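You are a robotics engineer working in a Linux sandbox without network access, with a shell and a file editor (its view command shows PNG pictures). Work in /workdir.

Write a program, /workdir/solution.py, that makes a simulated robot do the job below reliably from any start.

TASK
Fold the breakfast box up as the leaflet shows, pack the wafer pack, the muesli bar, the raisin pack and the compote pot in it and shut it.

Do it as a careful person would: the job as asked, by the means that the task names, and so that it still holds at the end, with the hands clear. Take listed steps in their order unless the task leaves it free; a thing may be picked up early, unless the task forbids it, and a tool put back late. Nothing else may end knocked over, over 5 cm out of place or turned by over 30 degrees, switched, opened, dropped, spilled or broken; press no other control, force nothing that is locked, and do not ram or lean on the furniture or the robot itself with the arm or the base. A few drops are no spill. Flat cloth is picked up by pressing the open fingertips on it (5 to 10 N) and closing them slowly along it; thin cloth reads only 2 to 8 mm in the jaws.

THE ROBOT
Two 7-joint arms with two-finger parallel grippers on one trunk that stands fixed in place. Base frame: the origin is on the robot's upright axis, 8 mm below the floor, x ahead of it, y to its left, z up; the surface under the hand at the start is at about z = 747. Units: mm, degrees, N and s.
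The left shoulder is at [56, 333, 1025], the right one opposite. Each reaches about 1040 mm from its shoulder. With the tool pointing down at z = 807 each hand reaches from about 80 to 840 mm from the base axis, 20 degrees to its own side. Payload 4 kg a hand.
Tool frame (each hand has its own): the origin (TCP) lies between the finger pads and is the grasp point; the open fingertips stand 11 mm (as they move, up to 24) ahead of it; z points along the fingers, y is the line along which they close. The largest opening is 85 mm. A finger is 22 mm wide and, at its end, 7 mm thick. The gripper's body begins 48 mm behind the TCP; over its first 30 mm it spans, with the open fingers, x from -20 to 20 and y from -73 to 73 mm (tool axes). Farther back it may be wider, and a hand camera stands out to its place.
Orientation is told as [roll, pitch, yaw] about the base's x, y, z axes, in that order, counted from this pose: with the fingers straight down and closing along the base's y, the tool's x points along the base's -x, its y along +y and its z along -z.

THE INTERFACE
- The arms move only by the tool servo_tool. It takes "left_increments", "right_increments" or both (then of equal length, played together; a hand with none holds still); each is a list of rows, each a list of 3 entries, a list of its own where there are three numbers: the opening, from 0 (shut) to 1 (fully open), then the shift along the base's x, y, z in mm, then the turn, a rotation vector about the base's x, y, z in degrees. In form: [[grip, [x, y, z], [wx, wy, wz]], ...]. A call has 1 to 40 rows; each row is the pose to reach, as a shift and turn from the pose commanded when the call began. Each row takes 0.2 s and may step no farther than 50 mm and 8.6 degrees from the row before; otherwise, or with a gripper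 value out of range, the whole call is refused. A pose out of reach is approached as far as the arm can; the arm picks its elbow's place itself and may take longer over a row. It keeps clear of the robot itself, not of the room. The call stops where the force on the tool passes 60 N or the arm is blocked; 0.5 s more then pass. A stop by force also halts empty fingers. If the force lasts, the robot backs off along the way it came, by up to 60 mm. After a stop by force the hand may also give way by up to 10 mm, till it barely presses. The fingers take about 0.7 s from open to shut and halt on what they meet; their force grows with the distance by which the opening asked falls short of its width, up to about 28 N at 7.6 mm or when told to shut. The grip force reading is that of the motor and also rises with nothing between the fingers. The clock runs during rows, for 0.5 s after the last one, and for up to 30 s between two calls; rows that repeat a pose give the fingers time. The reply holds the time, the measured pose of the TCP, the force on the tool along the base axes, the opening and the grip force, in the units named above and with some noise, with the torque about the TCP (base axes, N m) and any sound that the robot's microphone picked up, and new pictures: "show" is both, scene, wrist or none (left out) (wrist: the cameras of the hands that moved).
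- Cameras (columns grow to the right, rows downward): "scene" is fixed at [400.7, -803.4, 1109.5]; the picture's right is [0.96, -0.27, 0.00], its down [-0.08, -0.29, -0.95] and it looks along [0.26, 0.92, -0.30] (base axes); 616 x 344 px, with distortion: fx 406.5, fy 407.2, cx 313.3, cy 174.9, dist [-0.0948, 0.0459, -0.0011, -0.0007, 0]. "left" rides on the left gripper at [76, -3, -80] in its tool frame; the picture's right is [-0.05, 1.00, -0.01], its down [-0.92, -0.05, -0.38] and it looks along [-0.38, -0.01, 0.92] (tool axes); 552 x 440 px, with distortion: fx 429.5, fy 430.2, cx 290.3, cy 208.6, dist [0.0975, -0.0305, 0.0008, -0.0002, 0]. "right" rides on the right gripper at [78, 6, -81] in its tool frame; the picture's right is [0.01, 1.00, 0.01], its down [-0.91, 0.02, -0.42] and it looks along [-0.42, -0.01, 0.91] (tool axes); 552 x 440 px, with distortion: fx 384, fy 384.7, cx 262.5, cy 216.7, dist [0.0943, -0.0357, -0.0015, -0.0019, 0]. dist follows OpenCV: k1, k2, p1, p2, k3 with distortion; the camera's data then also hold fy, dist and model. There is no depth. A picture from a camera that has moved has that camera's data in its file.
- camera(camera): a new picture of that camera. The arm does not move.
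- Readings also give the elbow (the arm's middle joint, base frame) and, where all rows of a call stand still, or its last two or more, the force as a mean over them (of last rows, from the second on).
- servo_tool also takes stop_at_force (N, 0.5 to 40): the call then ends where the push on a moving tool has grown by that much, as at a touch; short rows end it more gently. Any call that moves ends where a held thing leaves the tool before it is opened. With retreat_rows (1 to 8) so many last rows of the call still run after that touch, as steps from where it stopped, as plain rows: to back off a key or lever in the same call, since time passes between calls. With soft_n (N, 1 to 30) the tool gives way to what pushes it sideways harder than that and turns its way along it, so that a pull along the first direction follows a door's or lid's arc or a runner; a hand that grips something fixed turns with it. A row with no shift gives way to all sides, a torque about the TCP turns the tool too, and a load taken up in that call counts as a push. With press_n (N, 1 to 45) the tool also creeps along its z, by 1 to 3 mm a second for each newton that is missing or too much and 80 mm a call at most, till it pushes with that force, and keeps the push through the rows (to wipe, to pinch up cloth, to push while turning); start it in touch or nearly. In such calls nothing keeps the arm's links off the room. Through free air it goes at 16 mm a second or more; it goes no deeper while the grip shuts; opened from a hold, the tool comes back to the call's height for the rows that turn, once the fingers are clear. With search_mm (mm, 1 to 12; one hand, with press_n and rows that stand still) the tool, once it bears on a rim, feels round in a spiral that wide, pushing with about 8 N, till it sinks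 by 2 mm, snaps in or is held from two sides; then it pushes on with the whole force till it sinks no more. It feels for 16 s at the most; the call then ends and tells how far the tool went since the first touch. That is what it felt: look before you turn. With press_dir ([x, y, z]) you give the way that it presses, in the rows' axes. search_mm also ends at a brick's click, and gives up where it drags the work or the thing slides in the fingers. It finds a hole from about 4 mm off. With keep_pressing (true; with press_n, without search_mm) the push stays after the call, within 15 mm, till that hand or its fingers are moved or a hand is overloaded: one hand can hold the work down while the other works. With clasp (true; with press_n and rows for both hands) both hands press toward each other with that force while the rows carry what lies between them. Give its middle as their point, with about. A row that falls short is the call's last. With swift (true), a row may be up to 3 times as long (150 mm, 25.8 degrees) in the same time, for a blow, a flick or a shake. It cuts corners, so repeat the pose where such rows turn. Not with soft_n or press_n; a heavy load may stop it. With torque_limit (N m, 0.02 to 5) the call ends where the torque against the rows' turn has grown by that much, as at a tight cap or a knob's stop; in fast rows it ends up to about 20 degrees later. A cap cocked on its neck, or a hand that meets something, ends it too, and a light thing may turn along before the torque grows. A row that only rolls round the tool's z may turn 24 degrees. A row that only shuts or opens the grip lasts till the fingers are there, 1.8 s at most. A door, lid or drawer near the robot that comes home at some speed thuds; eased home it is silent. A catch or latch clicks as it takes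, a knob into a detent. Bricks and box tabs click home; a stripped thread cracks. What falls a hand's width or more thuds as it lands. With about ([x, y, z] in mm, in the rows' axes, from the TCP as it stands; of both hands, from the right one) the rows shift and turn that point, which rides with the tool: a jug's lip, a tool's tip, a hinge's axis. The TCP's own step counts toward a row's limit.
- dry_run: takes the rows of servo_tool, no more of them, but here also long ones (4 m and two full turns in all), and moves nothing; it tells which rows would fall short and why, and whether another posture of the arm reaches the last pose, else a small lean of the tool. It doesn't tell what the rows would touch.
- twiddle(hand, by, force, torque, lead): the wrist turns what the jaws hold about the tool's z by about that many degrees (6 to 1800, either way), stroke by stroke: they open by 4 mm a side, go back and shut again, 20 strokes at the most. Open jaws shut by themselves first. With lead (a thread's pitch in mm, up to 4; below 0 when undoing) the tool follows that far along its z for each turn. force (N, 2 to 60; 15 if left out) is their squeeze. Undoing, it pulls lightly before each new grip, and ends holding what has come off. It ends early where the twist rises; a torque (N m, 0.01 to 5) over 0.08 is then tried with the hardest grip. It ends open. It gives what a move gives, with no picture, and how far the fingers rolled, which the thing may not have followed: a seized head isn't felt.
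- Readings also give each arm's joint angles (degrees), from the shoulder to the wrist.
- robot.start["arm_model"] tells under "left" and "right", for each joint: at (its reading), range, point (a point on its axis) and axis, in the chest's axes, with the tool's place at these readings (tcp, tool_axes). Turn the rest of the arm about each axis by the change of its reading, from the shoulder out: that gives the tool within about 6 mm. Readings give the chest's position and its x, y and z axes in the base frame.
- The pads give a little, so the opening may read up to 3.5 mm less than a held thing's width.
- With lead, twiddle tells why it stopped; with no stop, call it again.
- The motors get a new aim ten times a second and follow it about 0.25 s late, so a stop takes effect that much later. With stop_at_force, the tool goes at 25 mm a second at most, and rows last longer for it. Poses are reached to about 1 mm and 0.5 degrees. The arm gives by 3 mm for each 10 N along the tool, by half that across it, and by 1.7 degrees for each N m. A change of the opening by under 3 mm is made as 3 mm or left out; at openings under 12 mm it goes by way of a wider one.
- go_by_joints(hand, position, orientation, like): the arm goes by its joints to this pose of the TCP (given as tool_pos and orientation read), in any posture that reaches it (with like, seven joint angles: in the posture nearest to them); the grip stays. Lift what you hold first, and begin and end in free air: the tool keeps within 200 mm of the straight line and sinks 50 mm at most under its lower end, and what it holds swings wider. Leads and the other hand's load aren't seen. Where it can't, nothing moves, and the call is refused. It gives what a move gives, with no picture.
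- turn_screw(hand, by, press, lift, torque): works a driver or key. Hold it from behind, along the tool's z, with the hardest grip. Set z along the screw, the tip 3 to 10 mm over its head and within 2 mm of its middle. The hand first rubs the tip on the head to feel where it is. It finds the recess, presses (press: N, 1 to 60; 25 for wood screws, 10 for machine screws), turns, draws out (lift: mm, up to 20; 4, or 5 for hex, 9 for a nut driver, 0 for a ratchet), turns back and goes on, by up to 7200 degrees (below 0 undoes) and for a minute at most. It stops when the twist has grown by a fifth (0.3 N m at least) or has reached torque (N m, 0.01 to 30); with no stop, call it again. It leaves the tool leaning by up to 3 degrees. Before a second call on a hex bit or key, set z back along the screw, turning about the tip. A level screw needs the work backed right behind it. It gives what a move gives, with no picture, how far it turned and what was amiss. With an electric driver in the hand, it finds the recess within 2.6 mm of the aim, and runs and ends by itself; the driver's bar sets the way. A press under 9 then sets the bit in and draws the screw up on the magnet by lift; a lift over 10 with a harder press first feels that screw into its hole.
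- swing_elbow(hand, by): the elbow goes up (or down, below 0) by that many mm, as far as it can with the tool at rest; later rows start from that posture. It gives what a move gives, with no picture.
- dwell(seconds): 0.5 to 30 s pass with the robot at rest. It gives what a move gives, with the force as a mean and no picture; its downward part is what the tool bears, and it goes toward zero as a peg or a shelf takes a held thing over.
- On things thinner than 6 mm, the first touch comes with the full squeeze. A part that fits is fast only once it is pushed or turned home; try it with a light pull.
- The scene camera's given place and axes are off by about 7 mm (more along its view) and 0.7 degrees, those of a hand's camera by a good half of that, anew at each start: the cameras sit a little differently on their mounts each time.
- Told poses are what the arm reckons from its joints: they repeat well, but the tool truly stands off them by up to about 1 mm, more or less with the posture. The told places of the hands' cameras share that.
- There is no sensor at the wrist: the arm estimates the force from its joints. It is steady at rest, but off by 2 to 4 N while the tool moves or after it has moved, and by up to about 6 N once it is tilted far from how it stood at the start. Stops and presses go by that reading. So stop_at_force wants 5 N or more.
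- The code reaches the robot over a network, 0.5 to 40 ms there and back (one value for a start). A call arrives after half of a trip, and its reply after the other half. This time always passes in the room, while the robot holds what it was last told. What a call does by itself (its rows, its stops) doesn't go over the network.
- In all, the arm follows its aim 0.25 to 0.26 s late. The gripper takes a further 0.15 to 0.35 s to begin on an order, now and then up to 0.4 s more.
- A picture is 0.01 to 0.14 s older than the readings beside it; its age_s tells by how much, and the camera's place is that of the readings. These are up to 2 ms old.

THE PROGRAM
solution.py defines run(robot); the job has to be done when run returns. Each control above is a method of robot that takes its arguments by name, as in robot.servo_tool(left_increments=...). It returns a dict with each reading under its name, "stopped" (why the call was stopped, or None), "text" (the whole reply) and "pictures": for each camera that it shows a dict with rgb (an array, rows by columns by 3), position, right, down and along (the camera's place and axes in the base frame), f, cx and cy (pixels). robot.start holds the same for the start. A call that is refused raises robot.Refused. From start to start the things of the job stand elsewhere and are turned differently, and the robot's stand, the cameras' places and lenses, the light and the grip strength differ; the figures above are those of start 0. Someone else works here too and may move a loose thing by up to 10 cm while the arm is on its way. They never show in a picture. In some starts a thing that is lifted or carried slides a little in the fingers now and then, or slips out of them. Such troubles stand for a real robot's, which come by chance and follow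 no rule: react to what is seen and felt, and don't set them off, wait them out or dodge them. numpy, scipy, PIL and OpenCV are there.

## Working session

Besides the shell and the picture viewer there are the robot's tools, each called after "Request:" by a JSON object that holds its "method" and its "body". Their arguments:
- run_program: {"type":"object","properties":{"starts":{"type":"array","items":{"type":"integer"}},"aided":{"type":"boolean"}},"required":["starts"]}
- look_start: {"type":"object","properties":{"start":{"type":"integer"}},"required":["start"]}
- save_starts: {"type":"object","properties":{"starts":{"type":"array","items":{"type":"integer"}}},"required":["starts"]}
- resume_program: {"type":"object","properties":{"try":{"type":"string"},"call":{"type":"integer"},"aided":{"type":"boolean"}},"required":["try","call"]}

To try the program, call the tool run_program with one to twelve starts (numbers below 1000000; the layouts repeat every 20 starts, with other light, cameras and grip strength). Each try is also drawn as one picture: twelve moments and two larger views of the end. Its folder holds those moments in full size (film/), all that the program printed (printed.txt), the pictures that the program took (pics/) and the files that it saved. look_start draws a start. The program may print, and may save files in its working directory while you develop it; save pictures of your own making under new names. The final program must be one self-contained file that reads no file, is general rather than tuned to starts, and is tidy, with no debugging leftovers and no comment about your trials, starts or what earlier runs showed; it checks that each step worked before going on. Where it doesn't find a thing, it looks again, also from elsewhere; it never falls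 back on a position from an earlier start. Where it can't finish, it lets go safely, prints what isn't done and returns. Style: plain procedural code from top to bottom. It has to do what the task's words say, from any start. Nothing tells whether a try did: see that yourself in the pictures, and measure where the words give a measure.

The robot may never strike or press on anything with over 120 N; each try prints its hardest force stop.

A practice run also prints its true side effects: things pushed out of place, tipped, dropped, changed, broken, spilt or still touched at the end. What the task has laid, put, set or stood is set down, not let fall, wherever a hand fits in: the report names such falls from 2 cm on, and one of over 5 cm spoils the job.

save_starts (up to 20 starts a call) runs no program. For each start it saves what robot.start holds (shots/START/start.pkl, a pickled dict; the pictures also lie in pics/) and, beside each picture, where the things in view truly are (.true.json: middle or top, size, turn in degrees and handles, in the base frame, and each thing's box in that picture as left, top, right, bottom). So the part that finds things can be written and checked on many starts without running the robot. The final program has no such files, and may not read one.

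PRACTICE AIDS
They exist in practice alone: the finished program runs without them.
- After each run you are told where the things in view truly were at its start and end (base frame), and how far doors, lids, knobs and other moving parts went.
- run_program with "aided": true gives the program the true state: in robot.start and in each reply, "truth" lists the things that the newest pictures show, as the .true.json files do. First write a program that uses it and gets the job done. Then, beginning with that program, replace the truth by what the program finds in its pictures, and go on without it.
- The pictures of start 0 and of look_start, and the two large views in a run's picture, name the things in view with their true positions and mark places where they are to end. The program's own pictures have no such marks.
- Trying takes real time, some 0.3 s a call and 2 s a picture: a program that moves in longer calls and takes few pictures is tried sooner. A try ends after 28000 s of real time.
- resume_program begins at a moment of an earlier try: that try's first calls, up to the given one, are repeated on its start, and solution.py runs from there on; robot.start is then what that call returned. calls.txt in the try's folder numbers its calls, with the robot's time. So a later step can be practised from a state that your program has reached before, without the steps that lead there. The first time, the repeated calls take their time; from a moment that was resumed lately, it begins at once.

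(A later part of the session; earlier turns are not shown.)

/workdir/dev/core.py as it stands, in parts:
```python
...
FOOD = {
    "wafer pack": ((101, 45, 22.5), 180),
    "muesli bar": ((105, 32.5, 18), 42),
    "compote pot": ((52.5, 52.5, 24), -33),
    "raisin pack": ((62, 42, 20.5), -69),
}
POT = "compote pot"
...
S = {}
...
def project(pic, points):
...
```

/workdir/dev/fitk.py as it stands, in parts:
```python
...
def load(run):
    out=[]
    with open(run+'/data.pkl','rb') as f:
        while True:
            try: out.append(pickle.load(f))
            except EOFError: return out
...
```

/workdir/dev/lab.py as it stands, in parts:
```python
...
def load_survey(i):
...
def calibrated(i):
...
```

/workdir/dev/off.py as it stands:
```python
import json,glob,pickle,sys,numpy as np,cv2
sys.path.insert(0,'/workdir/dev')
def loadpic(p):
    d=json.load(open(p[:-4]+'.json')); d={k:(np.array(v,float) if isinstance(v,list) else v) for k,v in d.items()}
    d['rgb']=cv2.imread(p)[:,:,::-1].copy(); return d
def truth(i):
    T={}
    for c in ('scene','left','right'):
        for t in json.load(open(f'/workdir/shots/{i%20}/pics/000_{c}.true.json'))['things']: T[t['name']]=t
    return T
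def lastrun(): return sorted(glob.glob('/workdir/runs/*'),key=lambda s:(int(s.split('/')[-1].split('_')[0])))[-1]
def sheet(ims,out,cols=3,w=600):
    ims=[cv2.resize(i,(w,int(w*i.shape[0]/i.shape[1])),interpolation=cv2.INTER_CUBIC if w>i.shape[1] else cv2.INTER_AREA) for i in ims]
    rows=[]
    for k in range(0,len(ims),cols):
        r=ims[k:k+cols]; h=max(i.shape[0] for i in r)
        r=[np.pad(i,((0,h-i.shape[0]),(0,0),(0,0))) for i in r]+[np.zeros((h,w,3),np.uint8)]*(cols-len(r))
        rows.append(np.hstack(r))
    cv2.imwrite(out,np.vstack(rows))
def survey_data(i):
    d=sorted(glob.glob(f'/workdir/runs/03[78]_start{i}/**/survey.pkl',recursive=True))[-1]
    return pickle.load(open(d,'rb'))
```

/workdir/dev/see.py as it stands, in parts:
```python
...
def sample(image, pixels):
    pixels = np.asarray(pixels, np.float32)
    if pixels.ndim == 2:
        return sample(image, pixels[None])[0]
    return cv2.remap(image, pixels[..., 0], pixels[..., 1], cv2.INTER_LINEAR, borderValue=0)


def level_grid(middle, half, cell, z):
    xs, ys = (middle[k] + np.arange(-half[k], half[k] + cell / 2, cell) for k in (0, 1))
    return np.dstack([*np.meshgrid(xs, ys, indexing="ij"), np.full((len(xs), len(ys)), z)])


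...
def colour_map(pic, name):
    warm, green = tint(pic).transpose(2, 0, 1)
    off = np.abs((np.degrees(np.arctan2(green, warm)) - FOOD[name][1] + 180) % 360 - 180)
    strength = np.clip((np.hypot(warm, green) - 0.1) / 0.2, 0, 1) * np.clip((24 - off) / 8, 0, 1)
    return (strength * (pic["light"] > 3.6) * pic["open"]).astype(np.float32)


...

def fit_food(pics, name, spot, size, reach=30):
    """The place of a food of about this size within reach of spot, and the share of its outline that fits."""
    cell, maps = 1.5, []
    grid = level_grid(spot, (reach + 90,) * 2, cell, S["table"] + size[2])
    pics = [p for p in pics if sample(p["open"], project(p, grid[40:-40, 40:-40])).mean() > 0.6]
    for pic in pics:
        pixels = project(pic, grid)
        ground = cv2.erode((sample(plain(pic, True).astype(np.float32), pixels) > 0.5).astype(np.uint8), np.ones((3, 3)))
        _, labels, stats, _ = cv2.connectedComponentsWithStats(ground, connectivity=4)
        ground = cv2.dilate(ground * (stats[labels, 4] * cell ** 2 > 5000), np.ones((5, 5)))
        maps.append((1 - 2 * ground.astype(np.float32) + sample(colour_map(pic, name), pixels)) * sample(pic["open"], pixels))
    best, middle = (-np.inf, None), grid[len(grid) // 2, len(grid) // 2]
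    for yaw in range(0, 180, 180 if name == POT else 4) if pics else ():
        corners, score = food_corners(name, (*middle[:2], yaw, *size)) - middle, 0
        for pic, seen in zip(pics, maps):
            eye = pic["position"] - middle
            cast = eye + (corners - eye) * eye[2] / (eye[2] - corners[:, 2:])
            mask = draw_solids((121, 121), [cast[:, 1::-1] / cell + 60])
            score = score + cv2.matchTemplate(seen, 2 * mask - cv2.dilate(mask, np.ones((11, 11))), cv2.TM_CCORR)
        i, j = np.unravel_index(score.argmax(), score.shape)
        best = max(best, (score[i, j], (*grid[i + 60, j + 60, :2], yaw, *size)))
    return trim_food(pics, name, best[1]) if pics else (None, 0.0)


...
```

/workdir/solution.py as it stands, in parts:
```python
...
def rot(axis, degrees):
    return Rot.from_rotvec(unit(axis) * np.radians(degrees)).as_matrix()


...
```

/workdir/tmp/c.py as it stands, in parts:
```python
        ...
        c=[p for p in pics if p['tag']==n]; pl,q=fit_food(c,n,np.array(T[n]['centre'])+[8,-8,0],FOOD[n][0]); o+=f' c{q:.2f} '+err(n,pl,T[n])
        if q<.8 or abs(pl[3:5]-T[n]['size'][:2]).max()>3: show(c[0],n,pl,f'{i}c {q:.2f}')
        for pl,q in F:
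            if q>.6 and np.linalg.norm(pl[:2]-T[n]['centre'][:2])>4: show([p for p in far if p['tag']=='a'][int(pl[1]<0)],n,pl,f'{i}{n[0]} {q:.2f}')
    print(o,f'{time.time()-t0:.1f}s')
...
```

```bash
cd /workdir && cat > tmp/v.py <<'EOF'
exec(open('dev/lab.py').read())
ims=[]
for i in range(10):
    pics,T,z=load_survey(i)
    for n in FOOD:
        p=[p for p in pics if p['tag']==n][0]
        m=project(p,np.array(T[n]['centre']))
        ims.append(cv2.getRectSubPix(p['rgb'][:,:,::-1].copy(),(190,190),tuple(map(float,m))))
sheet(ims,'tmp/a.png',8,230)
EOF
python3 tmp/v.py; time python3 tmp/c.py; python3 tmp/v.py
```

```text
0 e376 |w .99,.61,.00 1.1 0° -1 0 c0.75 1.2 0° -1 3 |m .88,.87,.63 3.2 0° 3 3 c0.94 1.4 0° -1 3 |c .96,.96,.52 1.3 0° -2 -2 c1.00 0.6 0° 0 0 |r 1,.99,.29 0.9 -0° -2 -3 c0.84 1.6 -1° -2 3 2.7s
1 e310 |w .79,.66 0.4 -0° -1 0 c0.96 0.9 0° -1 -2 |m .00,.00,.59 2.7 0° 6 -2 c0.00 3.2 1° 6 -4 |c .88,.84,.48 1.0 0° -1 -1 c0.93 0.5 0° -1 -1 |r .79,.60 2.9 1° -1 -2 c0.66 5.1 1° 6 2 2.9s
2 e373 |w .77,.99,.46 1.4 0° -2 -1 c0.98 1.3 0° -2 -1 |m .88,.85 1.3 0° -1 0 c0.94 1.3 0° -1 0 |c .85,.85,.28 1.0 0° -1 -1 c0.88 1.7 0° 0 0 |r .90,.27,.44 1.9 -0° -2 -2 c1.00 1.2 -0° -3 -1 3.5s
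3 e415 |w .92,.93,.37 1.3 -0° -0 -3 c0.92 0.8 0° -1 -2 |m .87,.87 1.3 -0° -3 -2 c0.86 0.6 -0° -2 0 |c .93,.91,.54 1.7 0° -0 -0 c0.89 1.0 0° 1 1 |r .86,.15,.40 1.7 -1° -2 -2 c0.88 3.7 -0° 3 -8 3.1s
4 e413 |w 1,1 2.0 -0° -3 -1 c0.94 0.5 0° -2 -1 |m .05,.52,.00 21.8 0° -4 2 c0.99 0.9 0° -1 -0 |c .98,.96,.45 0.6 0° -1 -1 c0.66 4.7 0° 7 7 |r .84,.35 1.4 -1° -0 4 c0.92 2.5 -1° -0 4 3.5s
5 e417 |w .93,1,.42 1.2 0° -1 -3 c0.99 0.2 0° -2 -3 |m .99,.99 2.2 -0° -1 -1 c0.85 2.5 0° 2 -3 |c .83,.81,.59 1.1 0° 0 0 c1.00 1.3 0° 1 1 |r .94,.48,.52 1.8 0° -2 -1 c0.97 0.8 0° -1 -1 3.9s
6 e332 |w .99,.99,.13 1.4 0° -1 -1 c0.96 2.6 -0° -1 3 |m .98,.98,.37 0.6 -0° -2 -3 c0.97 2.0 -0° -2 -1 |c .98,.97,.96 1.4 0° -1 -1 c0.98 2.3 0° -1 -1 |r .99 1.0 -0° -1 -0 c0.96 1.3 -1° 3 -1 2.9s
7 e406 |w .00,.80,.38 6.5 -1° -2 -1 c1.00 0.6 0° -2 -2 |m 1,1 1.0 -0° -2 -1 c1.00 0.5 -0° -2 -2 |c .88,.88,.41 0.8 0° -0 -0 c0.91 1.8 0° -1 -1 |r .87 1.5 1° 4 -1 c0.72 1.0 1° 4 1 2.4s
8 e267 |w .60,.77,.54 5.7 -0° 7 -0 c0.68 3.0 -0° 2 4 |m .59,.70 3.4 -0° -0 -3 c1.00 1.1 0° -1 -0 |c .36,.43 782.1 0° 1 1 c0.98 1.8 0° -1 -1 |r .96,.61,.37 1.4 1° -2 -1 c0.93 2.9 0° -2 4 3.2s
9 e306 |w .97,.69,.52 1.0 -0° -0 -1 c1.00 0.5 -0° -1 -0 |m .68,.96 1.4 -0° -1 -3 c1.00 0.2 -0° -2 -1 |c .95,1,.25 0.6 0° -2 -2 c0.84 0.7 0° -2 -2 |r .99 0.2 -0° -1 -0 c0.91 1.4 -0° -1 -2 2.8s
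real	0m43.746s
user	0m52.137s
sys	0m0.901s
```

View /workdir/tmp/a.png

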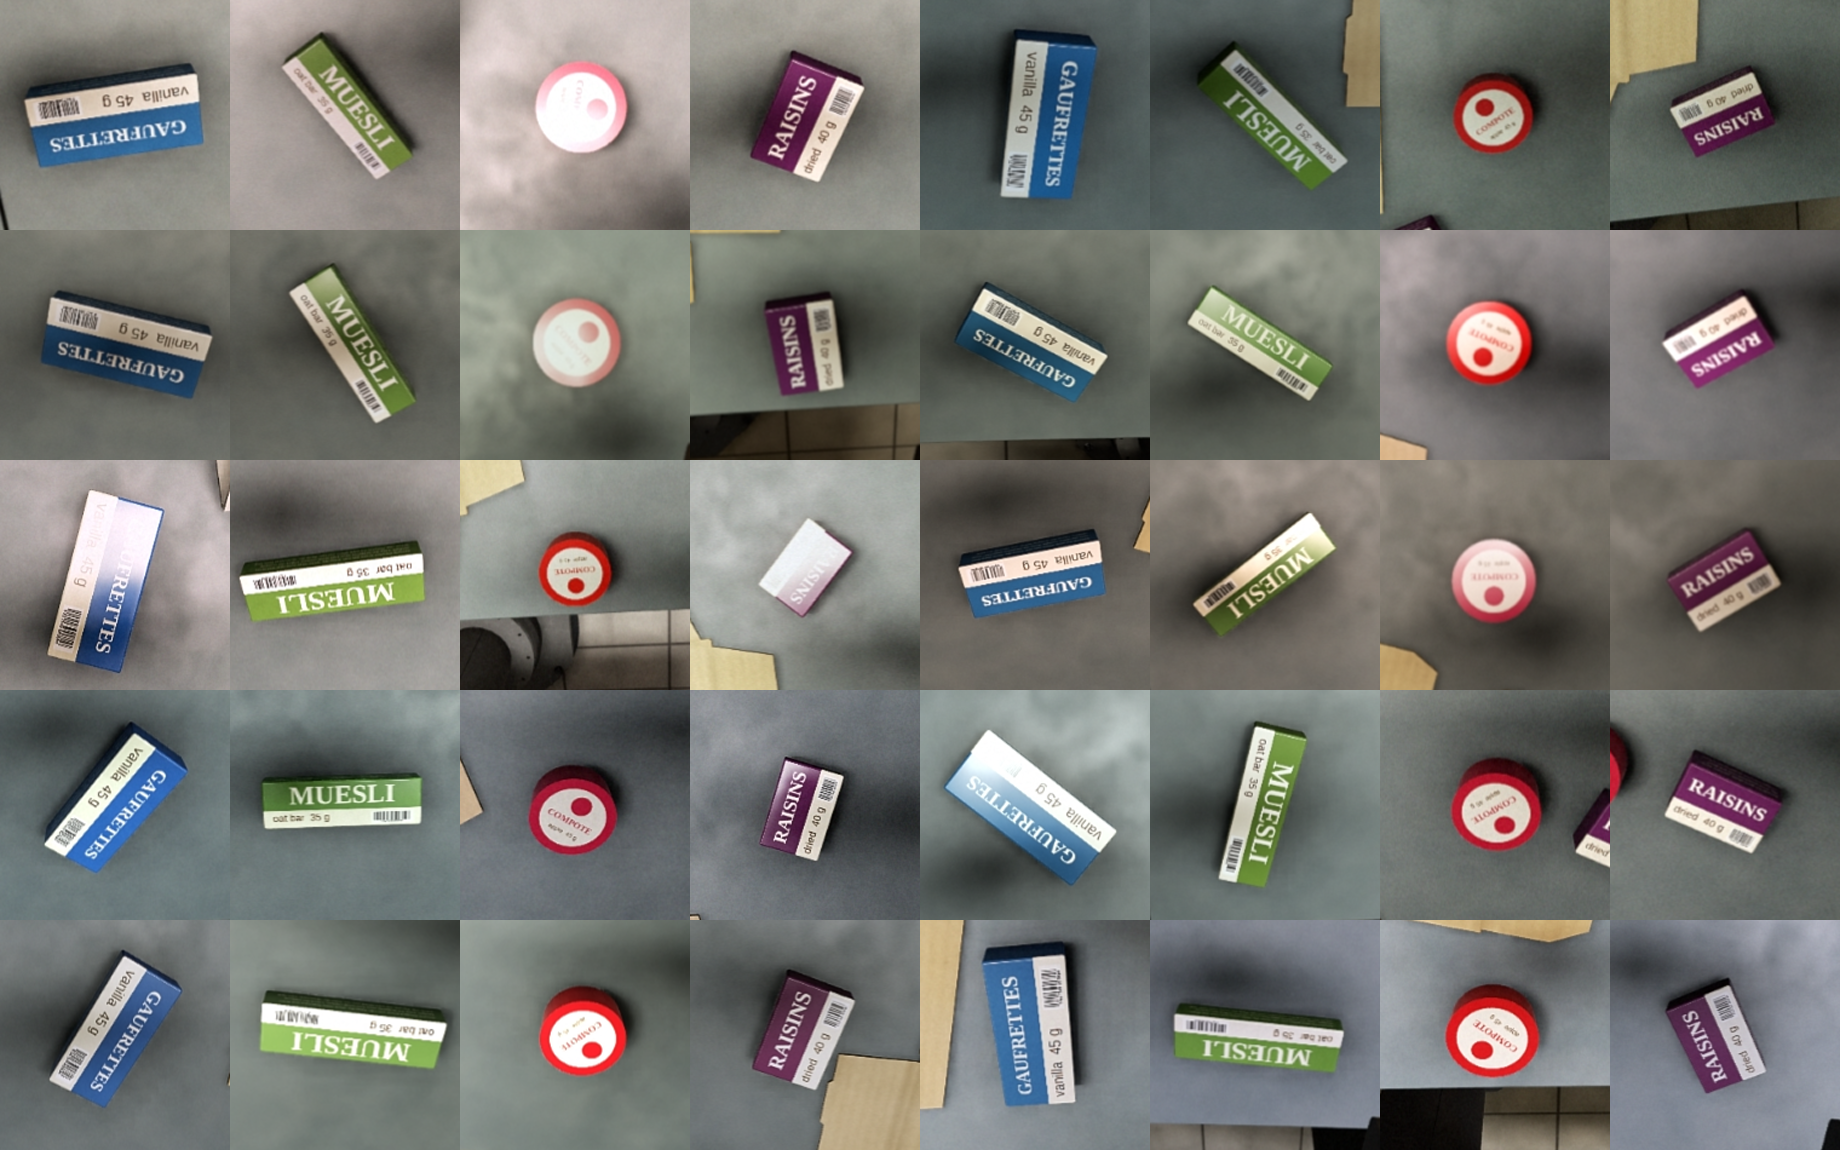

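```bash
cd /workdir && cat > tmp/v.py <<'EOF'
exec(open('dev/lab.py').read())
for n in FOOD:
    a=np.array([truth(i)[n]['size'] for i in range(20) if n in truth(i)]); r=a/a[:,:1]
    print(n,len(a),a.mean(0).round(1),a.min(0),a.max(0),r.mean(0).round(3),r.std(0).round(3))
acc={n:[] for n in FOOD}
for i in range(10):
    pics,T,q=calibrated(i)
    for n in FOOD:
        p=[p for p in pics if p['tag']==n][0]; t=T[n]
        g=np.dstack([*np.meshgrid(np.linspace(-.7,.7,141)*t['size'][0],np.linspace(-.7,.7,141)*t['size'][1]),np.full((141,141),t['size'][2]/2)])@rot(W,t['yaw']).T+t['centre']
        acc[n].append(sample(p['rgb'][:,:,::-1].copy(),project(p,g)))
sheet([np.median(acc[n],0).astype(np.uint8) for n in FOOD],'tmp/a.png',4,282)
for n in FOOD:
    m=np.median(acc[n],0); pr=np.median(m[:,28:112] if n!=POT else m[:,66:75],1).mean(1); d=np.abs(np.diff(pr)); print(n,[(round(-.695+k*.01,3),int(d[k])) for k in range(1,139) if d[k]>6 and d[k]>=d[k-1] and d[k]>d[k+1]])
EOF
python3 tmp/v.py
```

```text
wafer pack 20 [100.4  45.   22.2] [94. 42. 21.] [108.  48.  24.] [1.    0.449 0.221] [0.    0.003 0.016]
muesli bar 20 [105.6  32.2  18.2] [97. 30. 17.] [114.  35.  19.] [1.    0.305 0.173] [0.    0.003 0.011]
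compote pot 20 [52.2 52.2 24.2] [49. 49. 22.] [56. 56. 26.] [1.    1.    0.464] [0.    0.    0.033]
raisin pack 20 [62.6 42.4 20.2] [57. 39. 19.] [67. 45. 22.] [1.    0.679 0.324] [0.    0.006 0.027]
wafer pack [(-0.645, 9), (-0.535, 8), (-0.485, 45), (-0.345, 21), (-0.265, 6), (-0.225, 16), (-0.105, 44), (0.105, 21), (0.135, 16), (0.225, 8), (0.255, 10), (0.295, 31)]
muesli bar [(-0.495, 37), (-0.335, 11), (-0.235, 10), (-0.095, 23), (-0.005, 6), (0.035, 9), (0.075, 9), (0.345, 6), (0.405, 10), (0.475, 6), (0.505, 6)]
compote pot [(-0.495, 10), (-0.385, 29), (-0.175, 6), (-0.085, 10), (-0.055, 13), (-0.015, 11), (0.005, 13), (0.085, 40), (0.295, 27), (0.395, 33)]
raisin pack [(-0.505, 32), (-0.325, 10), (-0.235, 10), (-0.145, 11), (-0.105, 34), (0.075, 16), (0.105, 16), (0.125, 6), (0.175, 7), (0.235, 9), (0.265, 7), (0.305, 19)]
```

```bash
cd /workdir && python3 - <<'EOF'
s=open('dev/see.py').read()
i=s.index('def fit_food')
s=s[:i]+'''def food_marks(name, scale):
    """Points along the rim of the food's top and of its white label, with their normals; and points on its coloured part."""
    length, width, _ = np.array(FOOD[name][0]) * scale
    if name == POT:
        normals = np.exp(2j * np.pi * np.arange(200) / 200)
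        return np.r_[0.5 * normals, 0.39 * normals] * width, np.r_[normals, normals], 0.445 * width * normals
    along, across = np.arange(-length / 2, length / 2, 0.5), 1j * np.arange(-width / 2, width / 2, 0.25)
    points = np.concatenate([along + 1j * k * width for k in (-0.5, -0.1, 0.5)] + [across + k * length for k in (-0.5, 0.5)])
    return points, np.where(np.arange(len(points)) < 3 * len(along), 1j, 1), np.r_[along, along + 0.42j * width]


def edge_field(pic, grid, cell):
    """The direction of the edges on this grid, as complex numbers of twice the angle and a size below 1."""
    pixels = project(pic, grid)
    rgb = sample(cv2.GaussianBlur(pic["rgb"].astype(np.float32), (0, 0), 0.5 * cell), pixels)
    level = cv2.GaussianBlur(rgb.mean(2), (0, 0), 6 / cell)[..., None] + 20
    slope = (cv2.Sobel(rgb, cv2.CV_32F, 0, 1) + 1j * cv2.Sobel(rgb, cv2.CV_32F, 1, 0)) / (8 * cell * level)
    return (slope ** 2).mean(2) / ((np.abs(slope) ** 2).mean(2) + 0.04 ** 2)


def fit_food(pics, name, spot, reach=34, floor=0.0):
    """The food's likeliest place within reach of spot, and how well its edges and colour fit there (0 to about 1)."""
    size = np.array(FOOD[name][0])
    best = (0.0, spot[0], spot[1], 0.0, 1.0)
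    for cell, reach, yaws, scales in ((2.0, reach, range(0, 360, 4), (-0.045, 0, 0.045)), (0.8, 4, range(-3, 4), np.arange(-3, 4) * 0.015)):
        n = int((np.hypot(*size[:2]) * 0.55 + 2) / cell)
        grid = level_grid(best[1:3], [cell * (n + int(reach / cell))] * 2, cell, S["table"] + floor + size[2])
        seen, count = 0, np.zeros(grid.shape[:2])
        for pic in pics:
            shown = sample(cv2.erode(pic["open"], np.ones((5, 5))), project(pic, grid))
            if shown.mean() > 0.2:
                edges = edge_field(pic, grid, cell)
                seen = seen + np.dstack([edges.real, edges.imag, sample(colour_map(pic, name), project(pic, grid))]) * shown[..., None]
                count += shown
        if not count.any():
            return None, 0.0
        seen, tried = (seen / np.maximum(count, 1)[..., None]).astype(np.float32), []
        for scale in best[4] + np.array(scales):
            points, normals, coloured = food_marks(name, scale)
            for yaw in best[3] + np.array([0] if name == POT else yaws):
                turn, pattern = np.exp(1j * np.radians(yaw)), np.zeros((2 * n + 1, 2 * n + 1, 3), np.float32)
                twice = (normals * turn) ** 2
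                for at, value in ((points * turn, np.c_[twice.real, twice.imag, 0 * twice.real]), (coloured * turn, np.array([0, 0, 0.3]))):
                    np.add.at(pattern, (np.round(at.real / cell).astype(int) + n, np.round(at.imag / cell).astype(int) + n), value / len(at))
                score = cv2.matchTemplate(seen, pattern, cv2.TM_CCORR)
                i, j = np.unravel_index(score.argmax(), score.shape)
                tried.append((score[i, j], *grid[i + n, j + n, :2], yaw, scale))
        best = max(tried)
    return np.array([*best[1:4], *size[:2] * best[4], size[2]]), best[0]
'''
open('dev/see.py','w').write(s)
s=open('dev/core.py').read()
s=s.replace('(101, 45, 22.5)','(101, 45.3, 22.5)').replace('(105, 32.5, 18)','(105.5, 32.2, 18)').replace('(62, 42, 20.5)','(62, 42.1, 20.5)')
open('dev/core.py','w').write(s)
EOF
sed -i 's/if q<.8 or abs/if q<.5 or abs/; s/if q>.6 and/if q>.45 and/; s/^sheet/if ims: sheet/' tmp/c.py; python3 tmp/c.py
```

```text
Traceback (most recent call last):
  File "/workdir/tmp/c.py", line 16, in <module>
    sp=colour_spots(far,n,MAP_CORNER+MAP_HALF,MAP_HALF); F=[fit_food(far,n,s,FOOD[n][0]) for s in sp]
                                                            ~~~~~~~~^^^^^^^^^^^^^^^^^^^^
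  File "/workdir/dev/see.py", line 331, in fit_food
    grid = level_grid(best[1:3], [cell * (n + int(reach / cell))] * 2, cell, S["table"] + floor + size[2])
                                                  ~~~~~~^~~~~~
TypeError: unsupported operand type(s) for /: 'tuple' and 'float'
```

```bash
cd /workdir && sed -i 's/,FOOD\[n\]\[0\])/)/g' tmp/c.py; python3 tmp/c.py
```

```text
0 e376 |w 1,.79,.61 1.4 0° -1 -0 c1.19 0.0 0° -1 -0 |m .86,.86,.86 2.2 0° -0 -0 c1.19 0.6 0° -0 -0 |c 1,1,.75 2.2 0° -1 -1 c0.88 0.8 0° -0 -0 |r 1,1,.38 1.9 0° -1 -1 c1.20 1.4 -1° -1 -1 9.7s
1 e310 |w 1,.98 0.2 0° -1 0 c1.21 0.0 0° -2 -0 |m 1,1,.83 0.6 0° -1 -1 c1.17 0.8 0° -1 -1 |c 1,1,.19 2.3 0° 0 0 c1.27 1.4 0° -1 -1 |r .95,.76 3.0 1° -2 -1 c1.17 2.2 1° -1 -0 8.5s
2 e373 |w 1,1,.92 2.2 0° -1 0 c1.19 1.4 0° -1 0 |m 1,1 0.3 0° -0 0 c1.17 0.8 0° -0 0 |c 1,1,.84 1.4 0° 0 0 c1.04 1.7 0° -0 -0 |r .90,.40,.48 2.4 0° -0 -1 c1.19 2.2 0° -1 -1 9.1s
3 e415 |w .78,.78,.36 0.8 1° 0 -0 c1.18 1.1 0° -1 -1 |m .86,.86 1.1 0° -2 -0 c1.12 1.2 0° -2 -0 |c 1,1,.76 1.6 0° 0 0 c1.27 0.8 0° 0 0 |r 1,.38,.73 2.5 -1° -0 -0 c1.16 1.2 0° -2 -1 8.7s
4 e413 |w 1,1 2.0 0° -2 -1 c0.98 0.0 0° -2 -1 |m .11,.72,.08 18.1 0° -0 0 c1.17 0.8 0° -0 0 |c 1,1,.17 1.0 0° 0 0 c1.27 0.8 0° -0 -0 |r 1,1 1.3 0° 0 -0 c0.76 0.9 -1° -1 -1 8.8s
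5 e417 |w 1,1,.54 1.2 0° -2 -1 c1.19 0.8 0° -2 -1 |m 1,1 2.7 0° 0 0 c1.09 0.0 0° -3 -1 |c 1,1,1 1.0 0° 1 1 c1.11 1.1 0° 0 0 |r 1,.27,.80 2.2 0° -0 0 c1.18 0.8 0° -1 -0 9.4s
6 e332 |w .95,.95,.22 2.2 0° -1 -1 c1.20 1.1 0° -1 -1 |m .86,.86,.38 0.6 -1° -2 -1 c1.21 1.3 0° -2 -1 |c 1,1,1 0.8 0° -0 -0 c1.27 1.2 0° -0 -0 |r 1 1.0 0° -1 -0 c1.14 1.1 0° -2 -1 8.5s
7 e406 |w 1,1,.44 2.1 0° 0 0 c1.10 0.8 0° -1 -1 |m 1,1 0.4 0° -2 -1 c1.19 0.8 0° -2 -1 |c 1,1,.55 0.8 0° -1 -1 c1.27 1.2 0° -0 -0 |r 1 1.2 0° -1 -1 c1.19 2.2 1° -1 -1 7.7s
8 e267 |w 1,1,.58 2.0 0° -2 -1 c1.20 0.4 0° -2 -1 |m 1,1 1.2 0° -2 -0 c1.21 1.1 0° -0 0 |c .37,.25 17.4 0° -2 -2 c1.28 1.2 0° -0 -0 |r .97,.55,.52 1.4 0° -2 -1 c1.20 0.0 0° -2 -1 9.3s
9 e306 |w 1,.96,.57 1.0 0° -1 -0 c1.17 0.0 0° -1 -0 |m 1,1 0.4 0° -1 0 c1.16 0.0 0° -1 0 |c 1,1,.18 2.2 0° -1 -1 c1.28 1.1 0° -1 -1 |r 1 0.2 0° -0 0 c1.19 1.1 0° -1 -0 8.3s
```

```bash
cd /workdir && cat > tmp/v.py <<'EOF'
exec(open('dev/lab.py').read())
for i in range(20):
    T=truth(i); b=T['breakfast box']; st=pickle.load(open(f'shots/{i}/start.pkl','rb'))
    o=f"{i} box {b['centre'][0]:.0f} {b['centre'][1]:.0f} {(b['yaw']+360)%360-180:.0f} |"
    for n in FOOD:
        c=T[n]['centre']; d=np.hypot(c[0]-56,abs(c[1])-333); o+=f" {n[0]} {c[0]:.0f},{c[1]:.0f}"+(f" [{d:.0f} y{T[n]['yaw']:.0f}]" if d>690 or d<290 else '')
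    print(o,'| L',np.round(st['left_tool_pos']).astype(int),'R',np.round(st['right_tool_pos']).astype(int),[n for n in T if n not in FOOD and 'breakfast' not in n])
sheet([cv2.imread(f'shots/{i}/pics/000_scene.png') for i in (13,2,3,16)],'tmp/a.png',2,700)
EOF
python3 tmp/v.py
```

```text
0 box 575 158 -20 | w 576,552 m 598,-304 c 802,-235 [752 y172] r 443,451 | L [ 321  715 1030] R [456 -62 992] []
1 box 554 64 -3 | w 447,438 m 472,310 c 550,-362 r 430,-298 | L [ 483  250 1085] R [ 504 -206 1036] []
2 box 620 -56 -179 | w 460,357 m 647,379 c 804,-280 [750 y-136] r 463,-277 | L [514 177 982] R [ 485 -246 1024] []
3 box 610 12 -5 | w 527,334 m 707,378 c 736,-391 r 609,-487 | L [ 507  197 1009] R [ 510 -188 1042] []
4 box 564 110 7 | w 786,323 [730 y166] m 497,424 c 473,-277 r 747,-250 [696 y143] | L [488 238 993] R [ 517 -168  991] []
5 box 601 32 -21 | w 579,322 m 743,436 [695 y122] c 743,-196 [701 y85] r 696,-392 | L [ 502  209 1032] R [ 494 -224  977] []
6 box 523 -23 14 | w 486,345 m 717,319 c 536,-438 r 751,-417 [700 y-19] | L [ 519  161 1038] R [ 487 -241 1055] []
7 box 570 115 -35 | w 710,443 m 528,461 c 546,-288 r 525,-370 | L [ 414  200 1076] R [ 442 -128 1077] []
8 box 460 101 -14 | w 468,392 m 542,-393 c 368,-450 r 617,295 | L [513 177 971] R [ 417 -193 1073] []
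9 box 581 -32 -9 | w 525,-425 m 376,203 c 362,-101 r 657,442 | L [ 495  225 1053] R [ 437 -140 1048] []
10 box 465 -18 0 | w 352,321 m 638,262 c 463,-476 r 282,-214 [255 y-127] | L [ 533  221 1006] R [ 509 -191 1008] []
11 box 405 -5 -6 | w 370,458 m 555,366 c 517,-421 r 431,-482 | L [506 198 987] R [ 506 -199  989] []
12 box 499 10 -32 | w 441,233 m 475,-463 c 324,-443 [290 y43] r 720,238 | L [ 532  109 1008] R [ 480 -257 1068] []
13 box 585 -26 29 | w 500,309 m 699,399 c 528,-306 r 934,-457 [887 y-133] | L [ 510  188 1026] R [ 508 -193  998] []
14 box 625 19 -174 | w 509,422 m 788,447 [741 y-15] c 437,-31 r 680,-413 | L [ 487  242 1074] R [ 448 -100 1073] []
15 box 673 116 -50 | w 554,357 m 666,335 c 489,-300 r 744,-443 [697 y76] | L [490 234 979] R [ 517 -167 1015] []
16 box 491 -156 -152 | w 521,221 m 444,237 c 344,-370 r 497,-434 | L [ 528  124 1024] R [ 463 -284 1058] []
17 box 605 -75 -9 | w 728,220 m 592,304 c 685,-435 r 509,-491 | L [ 511  184 1036] R [ 523 -320  982] []
18 box 518 2 24 | w 515,346 m 676,288 c 491,-400 r 570,-390 | L [ 442  126 1049] R [ 505 -200 1009] []
19 box 547 88 -26 | w 617,370 m 519,426 c 653,-235 r 514,-483 | L [ 459  292 1074] R [ 517 -166  977] []
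```

View /workdir/tmp/a.png

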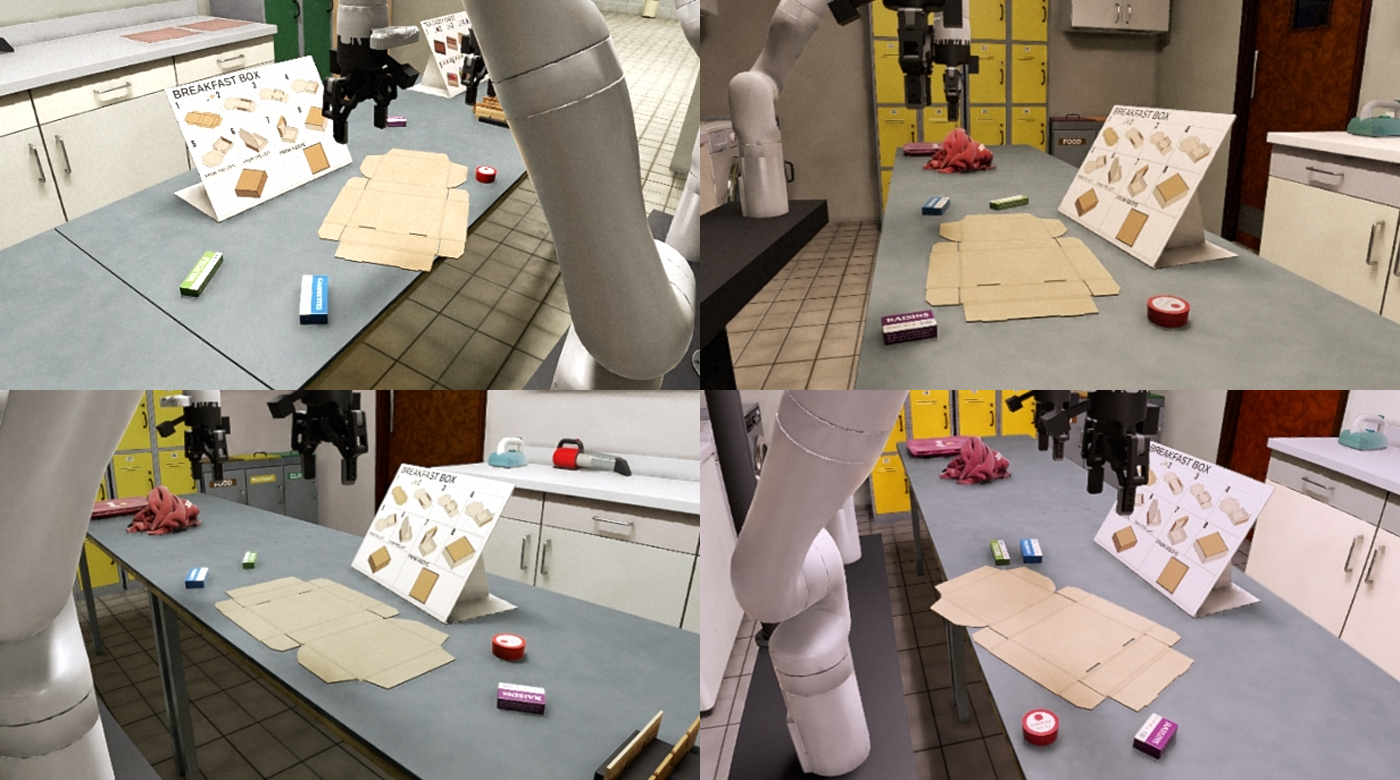

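```bash
cd /workdir && df -h . | tail -1; ls runs/037_start0 runs/037_start0/pics | head -30; du -sh runs/037_start0 runs; head -c 700 runs/037_start0/calls.txt; python3 - <<'EOF'
import pickle
s=pickle.load(open('/workdir/shots/0/start.pkl','rb'))
print(s['arm_model']['left']['range'], s['arm_model']['left']['point'][1], list(s.keys()))
EOF
./L 024 | cut -c1-150 | head -50
```

```text
/dev/vda        252G  2.2G   80G   3% /
runs/037_start0:
calls.txt
data.pkl
film
film.png
log.txt
pics
printed.txt
solution.py
state_survey.pkl
survey.pkl

runs/037_start0/pics:
000_left.json
000_left.png
000_right.json
000_right.png
000_scene.json
000_scene.png
002_left.json
002_left.png
003_right.json
003_right.png
008_left.json
008_left.png
009_right.json
009_right.png
012_left.json
012_left.png
015_left.json
24M	runs/037_start0
683M	runs
1 3.9 s servo_tool
2 4.0 s camera
3 4.0 s camera
4 14.2 s go_by_joints
5 24.8 s go_by_joints
6 24.8 s camera
7 24.9 s camera
8 27.0 s servo_tool
9 29.6 s servo_tool
10 29.6 s camera
11 32.2 s servo_tool
12 32.2 s camera
13 34.8 s servo_tool
14 34.8 s camera
15 38.4 s servo_tool
16 42.0 s servo_tool
17 43.7 s servo_tool
18 46.0 s servo_tool
19 46.1 s camera
20 47.6 s servo_tool
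21 47.6 s camera
22 49.0 s servo_tool
23 52.3 s servo_tool
24 52.3 s camera
25 55.7 s servo_tool
26 55.7 s camera
27 58.4 s servo_tool
28 58.4 s camera
29 62.0 s servo_tool
30 65.8 s servo_tool
31 68.3 s servo_tool
32 71.9 s servo_tool
33 71.9 s camera
34 73.4 s servo_tool
35 73.4 s camera
36 74.5 s dwell
[[-175.0, 175.0], [-126.0, 126.0], [-175.0, 175.0], [2.0, 145.0], [-175.0, 175.0], [-117.0, 117.0], [-175.0, 175.0]] [55.7, 333.2, 0.0] ['stopped', 'text', 'time', 'left_tool_pos', 'left_orientation', 'left_contact_force', 'left_ft_torque', 'left_opening', 'left_grip_force', 'left_joint angles', 'left_elbow', 'right_tool_pos', 'right_orientation', 'right_contact_force', 'right_ft_torque', 'right_opening', 'right_grip_force', 'right_joint angles', 'right_elbow', 'chest position', 'chest axes', 'pictures', 'arm_model']
press t=28 r[-162.5, -5.7, -1.8] F[-13.5, -0.7, -0.2] o35.5
swap t=30 r[-161.4, -7.2, 3.2] F[-8.0, 0.6, -1.6] o35.5 Rs=10 box[0.0, 0.0, 1.5] 0
arc t=32 r[-142.1, -22.6, 32.5] F[-5.5, 0.5, 0.6] o0.0 Rs=50 box[0.0, 0.0, 1.5] 0
over t=35 r[-71.7, -44.4, 26.4] F[-9.0, -5.2, 11.1] o38.9 Rs=147 Rfe=-28 Rbe=-28 box[0.0, 0.0, 1.5] 0
rel t=43 r[-121.3, -80.4, 94.2] F[-0.2, 1.0, -0.5] o35.9 Rs=85 Rfe=-12 Rbe=-12 box[0.0, 0.0, 1.5] 0
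press t=50 r[162.6, -4.6, 0.1] F[14.9, 1.0, 4.6] o35.9
swap t=52 r[161.8, -7.3, 3.6] F[13.1, 0.6, -0.6] o35.5 Ls=8 box[0.0, 0.0, 1.5] 0
arc t=55 r[141.1, -22.4, 33.5] F[7.8, 0.5, 1.4] o0.0 Ls=52 box[0.0, 0.0, 1.5] 0
over t=58 r[72.1, -43.5, 28.8] F[7.8, -3.5, 9.8] o38.5 Ls=147 Lfe=-28 Lbe=-28 box[-1.0, -0.1, 1.5] 0
rel t=65 r[120.6, -80.3, 94.7] F[1.2, 0.7, -0.7] o36.3 Ls=85 Lfe=-12 Lbe=-12 box[-1.0, -0.1, 1.5] 0
== sides call 40 t=66.5
ear t=74 r[66.0, -53.6, 32.7] F[-1.1, 0.4, 0.3] o0.0 Ls=78 Lbe=146 box[-1.1, 0.9, 1.5] 0
rel t=80 r[51.7, -91.1, 98.4] F[0.2, 0.2, 0.2] o0.0 Lbe=83 box[-1.1, 0.9, 1.5] 0
ear t=88 r[-65.6, -53.3, 32.5] F[0.8, 0.6, 0.3] o0.0 Rs=79 Rbe=146 box[-0.1, 1.0, 1.5] 0
rel t=93 r[-52.8, -90.5, 98.0] F[-0.6, -0.2, -0.6] o0.0 Rbe=84 box[-0.1, 1.0, 1.5] 0
ear t=106 l[-67.1, 53.5, 32.6] F[2.3, -1.9, 0.6] o0.0 Rs=81 Rfe=146 box[0.0, 0.0, 1.5] 0
rel t=111 l[-52.1, 90.4, 98.4] F[1.0, -1.3, 0.2] o0.0 Rfe=83 box[0.0, 0.0, 1.5] 0
ear t=117 l[66.1, 53.5, 33.0] F[-0.7, -0.5, 1.0] o0.0 Lfe=147 box[0.0, 0.0, 1.5] 0
rel t=123 l[51.8, 91.0, 98.7] F[1.0, -1.0, 0.0] o0.0 Lfe=83 box[0.0, 0.0, 1.5] 0
== ears call 82 t=124.1
press t=130 l[1.1, 210.0, 0.0] F[2.2, 11.7, 3.3] o36.3
swap t=132 l[-1.9, 208.9, 4.1] F[2.8, 6.9, 0.6] o35.9 Fw=3 Top=2 In=2 box[0.1, -1.0, 1.5] 0
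arc t=134 l[-0.7, 167.5, 75.9] F[1.4, 3.7, 1.1] o36.3 Fw=39 Top=12 In=11 box[0.1, -1.0, 1.5] 0
64 t=136 l[-0.7, 141.8, 90.4] F[3.7, 2.4, 0.8] o36.3 Fw=57 Top=10 In=9 box[0.1, -1.0, 1.5] 0
rest t=137 l[-0.5, 215.9, 85.4] F[1.3, -2.5, 0.4] o36.3 Fw=24 Top=0 In=1 box[0.1, -1.0, 1.5] 0
== wall1 call 97 t=138.1
fork t=144 l[-0.5, 138.8, 46.5] F[0.4, -0.9, 1.7] o5.9 Fw=40 Top=3 In=2 box[0.1, -1.0, 1.5] 0
bent t=147 l[-0.5, 140.2, 21.4] F[1.5, 1.0, 4.1] o6.3 Fw=18 Top=12 In=94 box[0.1, -1.0, 1.5] 0
rest t=154 l[0.1, 124.5, 42.5] F[0.3, 1.9, 1.0] o85.1 Fw=20 Top=-0 In=45 box[0.1, -1.0, 1.5] 0
== wall2 call 109 t=154.6
raised t=157 l[-1.1, 70.3, 88.7] F[-0.4, 4.5, 1.8] o85.1 Rfe=89 Lfe=89 Fw=88 box[0.1, -1.0, 1.5] 0
g46 t=159 l[-1.4, 84.5, 71.7] F[-3.2, 9.3, 3.9] o62.5 Rfe=86 Lfe=86 Fw=74 Top=-8 In=56 box[0.1, -1.0, 1.5] 0
lean15 t=162 l[-1.2, 70.8, 50.4] F[3.4, 0.2, 1.1] o52.2 Lfe=92 Fw=78 Top=-2 In=102 box[0.1, -1.0, 1.5] 0
lean0 t=163 l[-1.1, 63.8, 46.9] F[4.5, -8.1, 4.0] o51.4 Rs=82 Ls=83 Rfe=98 Lfe=105 Fw=87 Top=0 box[0.1, -1.0, 1.5] 0
shut33 t=164 l[-0.8, 64.7, 46.3] F[-0.7, -7.9, 21.7] o51.4 Rfe=96 Lfe=104 Top=2 box[0.1, -1.0, 1.5] 0
shut22 t=166 l[-0.7, 70.1, 34.1] F[2.0, -11.0, 8.4] o48.8 Rs=87 Ls=87 Rfe=89 Lfe=89 Fw=82 Top=5 In=114 box[0.1, -1.0, 1.5] 0
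shut14 t=167 l[-0.7, 70.3, 33.8] F[2.6, -17.0, 7.2] o48.8 box[0.1, -1.0, 1.5] 0
shut0 t=168 l[-0.4, 71.1, 33.8] F[1.7, -18.2, 5.2] o48.8 box[0.0, 0.0, 1.5] 0
open t=169 l[-0.3, 71.4, 33.4] F[1.0, -17.1, 6.6] o48.8 In=116 box[0.0, 0.0, 1.5] 0
== wall3 call 137 t=170.5
```

```bash
cd /workdir && for r in 027 028 029; do echo "-- $r"; ./L $r | cut -c1-130 | sed 's/ box.*//' | head -28; done; echo; ./L 035 | sed 's/ box.*//' | grep -E "over|rel"; ./L 036 | cut -c1-170
```

```text
-- 027
fork t=151 l[-0.2, 125.7, 31.7] F[0.4, 0.2, 0.9] o6.3 Fw=39 Top=3 In=3
bent t=156 l[0.3, 136.8, 13.8] F[1.8, -3.4, 3.7] o3.3 Fw=10 Top=107 In=12
rest t=162 l[-0.1, 118.7, 39.7] F[1.0, 0.3, 0.8] o85.1 Fw=21 Top=48 In=1
== wall2 call 116 t=163.3
raised t=166 l[-0.4, 71.1, 88.0] F[-0.8, 6.5, 2.4] o85.1 Rs=83 Ls=83 Rfe=90 Lfe=90 Fw=87 Top=50
g46 t=169 l[-1.1, 77.5, 70.3] F[-2.2, 3.5, 4.3] o45.9 Rfe=94 Lfe=94 Fw=90
lean15 t=172 l[-1.6, 66.5, 47.8] F[2.1, -0.2, 3.5] o45.9 Rs=89 Ls=89 Fw=88 Top=87 In=7
lean0 t=173 l[-1.3, 66.7, 39.7] F[0.8, -1.2, 6.2] o43.3 Rs=91 Ls=91 Rfe=92 Lfe=92 Top=97 In=16
shut37 t=175 l[-0.5, 68.8, 28.4] F[2.3, -3.6, 5.4] o37.7 Rfe=91 Lfe=91 In=33
shut26 t=176 l[0.0, 74.1, 22.3] F[1.3, -3.2, 5.4] o26.6 In=52
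shut16 t=177 l[0.1, 76.7, 20.2] F[1.3, -6.8, 2.4] o21.1 Rfe=90 Lfe=90 In=63
shut0 t=178 l[0.1, 77.0, 20.3] F[1.5, -10.2, 1.0] o20.7 Top=94 In=67
wait t=182 l[-0.2, 77.6, 20.5] F[1.3, -9.2, 0.9] o20.4 Top=92 In=70
open t=183 l[-0.0, 72.8, 27.2] F[1.6, -1.7, 1.3] o30.7 Rs=89 Ls=89 Top=89 In=53
== wall3 call 147 t=184.5
-- 028
low t=187 l[-0.9, 74.0, 2.3] F[1.2, -3.9, 1.1] o27.8 Top=96 In=64
shut t=190 l[-0.8, 82.9, 3.6] F[-1.0, -3.4, 1.2] o9.2 Fw=90 Top=72 In=108
ght_grip_force: 20.8
right_joint angles: [-0.1, 45.9, -33.9, 123.6, 29.8, 3.7, -57.7]
right_elbow: [360.0, -337.2, 1319.7]
left joints allow a turn about the tool's z of: [260.0, -200.0]
chest position: [-0.4, 0.1, 1024.8]
chest axes: [[1.0, 0.0, 0.0006], [0.0, 1.0, -0.0001], [-0.0006, 0.0001, 1.0]]
drag t=192 l[-0.9, 82.9, 3.6] F[2.2, -5.2, -8.9] o9.2
push t=193 l[-0.9, 82.9, 3.5] F[-0.6, -3.7, 7.0] o9.2
open t=195 l[0.2, 83.1, 7.3] F[1.2, -1.0, -1.0] o30.3 Top=80 In=99
up t=196 l[0.3, 82.7, 79.5] F[1.5, -2.1, -0.3] o30.3 heard: click, click
== wall4 call 166 t=197.2
-- 029
seat t=201 l[0.4, 81.2, 55.4] F[3.3, -2.3, 17.6] o0.0 Top=87 In=92
seated t=202 l[-0.5, 82.1, 109.8] F[0.9, -2.4, -2.2] o0.0
== seat call 177 t=208.3
held t=214 l[-0.3, -201.1, 2.0] F[0.3, -1.5, 39.1] o0.0
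press t=218 r[2.3, -360.1, 0.1] F[0.3, -13.3, 5.7] o35.9
swap t=220 r[-0.8, -359.3, 3.4] F[0.2, -13.3, -0.7] o35.5 Fl=9
arc t=222 r[-16.1, -341.8, 26.9] F[0.9, -6.1, 1.6] o0.0 Fl=52
over t=224 r[-21.0, -279.3, 6.6] F[0.3, -3.5, 11.8] o0.0 Fl=172
rel t=234 r[-20.8, -331.4, 98.2] F[-0.1, 0.4, -1.0] o0.0 Fl=102
press t=242 r[150.6, -234.3, 0.1] F[17.2, 0.4, 4.1] o36.6
swap t=245 r[149.5, -237.5, 3.7] F[12.5, 0.4, -0.3] o36.3 Lw=9
arc t=247 r[132.0, -253.4, 27.1] F[6.2, -0.1, 0.0] o0.0 Lw=51
over t=250 r[67.7, -257.1, 11.2] F[3.1, 0.5, 2.8] o0.0 Lw=167
rel t=260 r[120.7, -256.3, 99.0] F[0.5, -0.2, -1.5] o0.0 Lw=99
press t=266 r[-146.2, -231.4, 69.9] F[-0.3, 0.7, -1.4] o35.9
swap t=267 r[-144.8, -230.3, 71.9] F[-0.1, 1.2, -0.2] o35.9
arc t=269 r[-129.7, -246.2, 95.5] F[-0.3, -0.2, -1.2] o0.0
over t=273 r[-68.2, -251.1, 77.9] F[0.3, 0.3, 0.8] o0.0
rel t=281 r[-121.5, -250.8, 166.2] F[0.2, 0.5, -0.9] o0.0
held t=289 l[-0.0, -0.8, 2.2] F[1.4, -1.8, 30.1] o0.0
== flaps call 237 t=290.0
press t=293 r[-0.4, -303.0, 67.1] F[0.5, 0.3, -0.4] o35.9
swap t=296 r[-3.7, -302.8, 71.8] F[-0.3, -0.8, -0.8] o35.9
arc t=298 r[-20.6, -235.4, 218.5] F[0.4, -0.2, 1.0] o0.0
up t=301 r[-13.2, -53.6, 264.8] F[0.3, -0.7, -1.4] o0.0
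rel t=314 r[-3.1, -236.3, 197.8] F[0.3, 0.2, -2.4] o0.0
== lidup call 253 t=314.8

over t=234 r[-20.8, -307.3, 35.0] F[0.8, -3.7, -0.6] o0.0 Fl=102
rel t=238 r[-21.0, -351.7, 82.6] F[0.3, -0.5, -1.9] o0.0 Fl=52
over t=253 r[67.9, -256.9, 7.3] F[2.9, 0.1, 9.3] o0.0 Lw=172
rel t=262 r[122.2, -256.4, 98.4] F[0.4, -0.1, -0.6] o0.0 Lw=100
over t=276 r[-67.0, -256.4, 7.2] F[-1.3, 1.2, 7.5] o0.0 Rw=172
rel t=284 r[-121.9, -256.3, 98.5] F[-0.1, -1.2, 0.2] o0.0 Rw=100
pinch t=299 r[-0.9, -314.8, 17.1] F[-0.3, -0.3, -1.6] o3.0 box[0.0, 0.0, 1.5] 0
lifted t=305 r[-1.6, -117.3, 231.8] F[1.9, -2.3, 2.6] o3.3 Rbe=88 Lbe=88 Bw=72 Fl=29 box[0.0, 0.0, 1.5] 0
under t=313 r[-0.5, -339.9, 30.4] F[-0.2, 0.4, -2.0] o0.0 Rbe=84 Lbe=83 Bw=17 Lid=-3 Fl=50 box[0.0, 0.0, 1.5] 0
arc t=316 r[-0.7, -173.3, 123.3] F[1.8, -1.1, -2.1] o0.0 Rbe=87 Lbe=87 Bw=54 Lid=4 box[0.0, 0.0, 1.5] 0
opened t=318 r[-0.3, -147.6, 74.5] F[0.5, -0.9, -2.4] o80.3 Bw=66 box[0.0, 0.0, 1.5] 0
up t=321 r[-1.5, -75.2, 77.2] F[0.1, -6.1, -2.2] o81.8 Rbe=90 Lbe=90 Bw=90 Lid=21 box[0.0, 0.0, 1.5] 0
rel t=329 r[-1.2, -254.3, 57.3] F[0.7, 0.7, -3.1] o40.3 Rbe=86 Lbe=85 Bw=40 Lid=8 box[0.0, 0.0, 1.5] 0
== lidup call 272 t=332.8
up t=339 r[-1.0, -74.1, 77.2] F[1.7, -1.9, -2.4] o80.7 Rbe=90 Lbe=90 Bw=90 Lid=20 box[-0.1, 1.0, 3.5] 0 tilt1
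60 t=341 r[-1.8, -55.6, 64.9] F[0.2, -1.5, -0.6] o81.0 Lid=58 box[-0.2, 2.0, 1.5] 0
atflap t=344 l[0.3, 92.1, 120.9] F[1.2, 1.7, 2.4] o0.0 Fl=60 box[-0.2, 2.0, 1.5] 0
70 t=346 l[-1.4, 68.7, 75.2] F[1.3, 4.4, 0.5] o0.0 r[-1.0, -52.8, 60.1] F[-0.5, -4.3, 1.9] o79.2 Lid=69 Fl=116 box[-1.1, 0.9, 1.5] 1
79 t=348 l[-1.5, 71.3, 60.7] F[1.5, 2.4, -1.2] o0.0 r[-1.1, -49.0, 57.1] F[-2.0, -5.6, 8.4] o80.7 Lid=75 Fl=120 box[-1.2, 1.9, 1.5] 1
off t=350 l[0.5, 58.6, 107.7] F[1.4, 1.2, 0.7] o0.0 Lid=80 Fl=96 box[-1.5, 4.9, 1.5] 0
90 t=352 l[-0.7, 67.3, 52.6] F[0.4, 0.2, 2.4] o0.0 r[-1.0, -45.8, 49.4] F[0.2, -0.5, -1.3] o81.8 Lbe=92 Bw=89 Lid=93 Fl=87 box[-2.0, 9.8, 1.5] 1
rel t=361 l[-0.0, 74.5, 123.0] F[0.7, -1.0, 0.7] o0.0 r[-0.5, -90.6, 109.5] F[0.5, 0.3, -1.1] o81.0 Lbe=90 Bw=88 Lid=94 Fl=86 box[-2.0, 9.8, 1.5] 1
end t=361 l[-0.0, 74.5, 123.0] F[0.7, -1.0, 0.7] o0.0 r[-0.5, -90.6, 109.5] F[0.5, 0.3, -1.1] o81.0 box[-2.0, 9.8, 1.5] 1
end t=361 l[-0.0, 74.5, 123.0] F[0.7, -1.0, 0.7] o0.0 r[-0.5, -90.6, 109.5] F[0.5, 0.3, -1.1] o81.0 box[-2.0, 9.8, 1.5] 1
{'Rs': 89.6, 'Ls': 89.6, 'Rfe': 89.6, 'Lfe': 89.6, 'Rbe': 89.6, 'Lbe': 89.7, 'Fw': 89.5, 'Top': 87.3, 'In': 92.0, 'Bw': 87.8, 'Rw': 99.7, 'Lw': 99.6, 'Lid': 94.3, 'Fl': 8
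== close call 316 t=392.9
```

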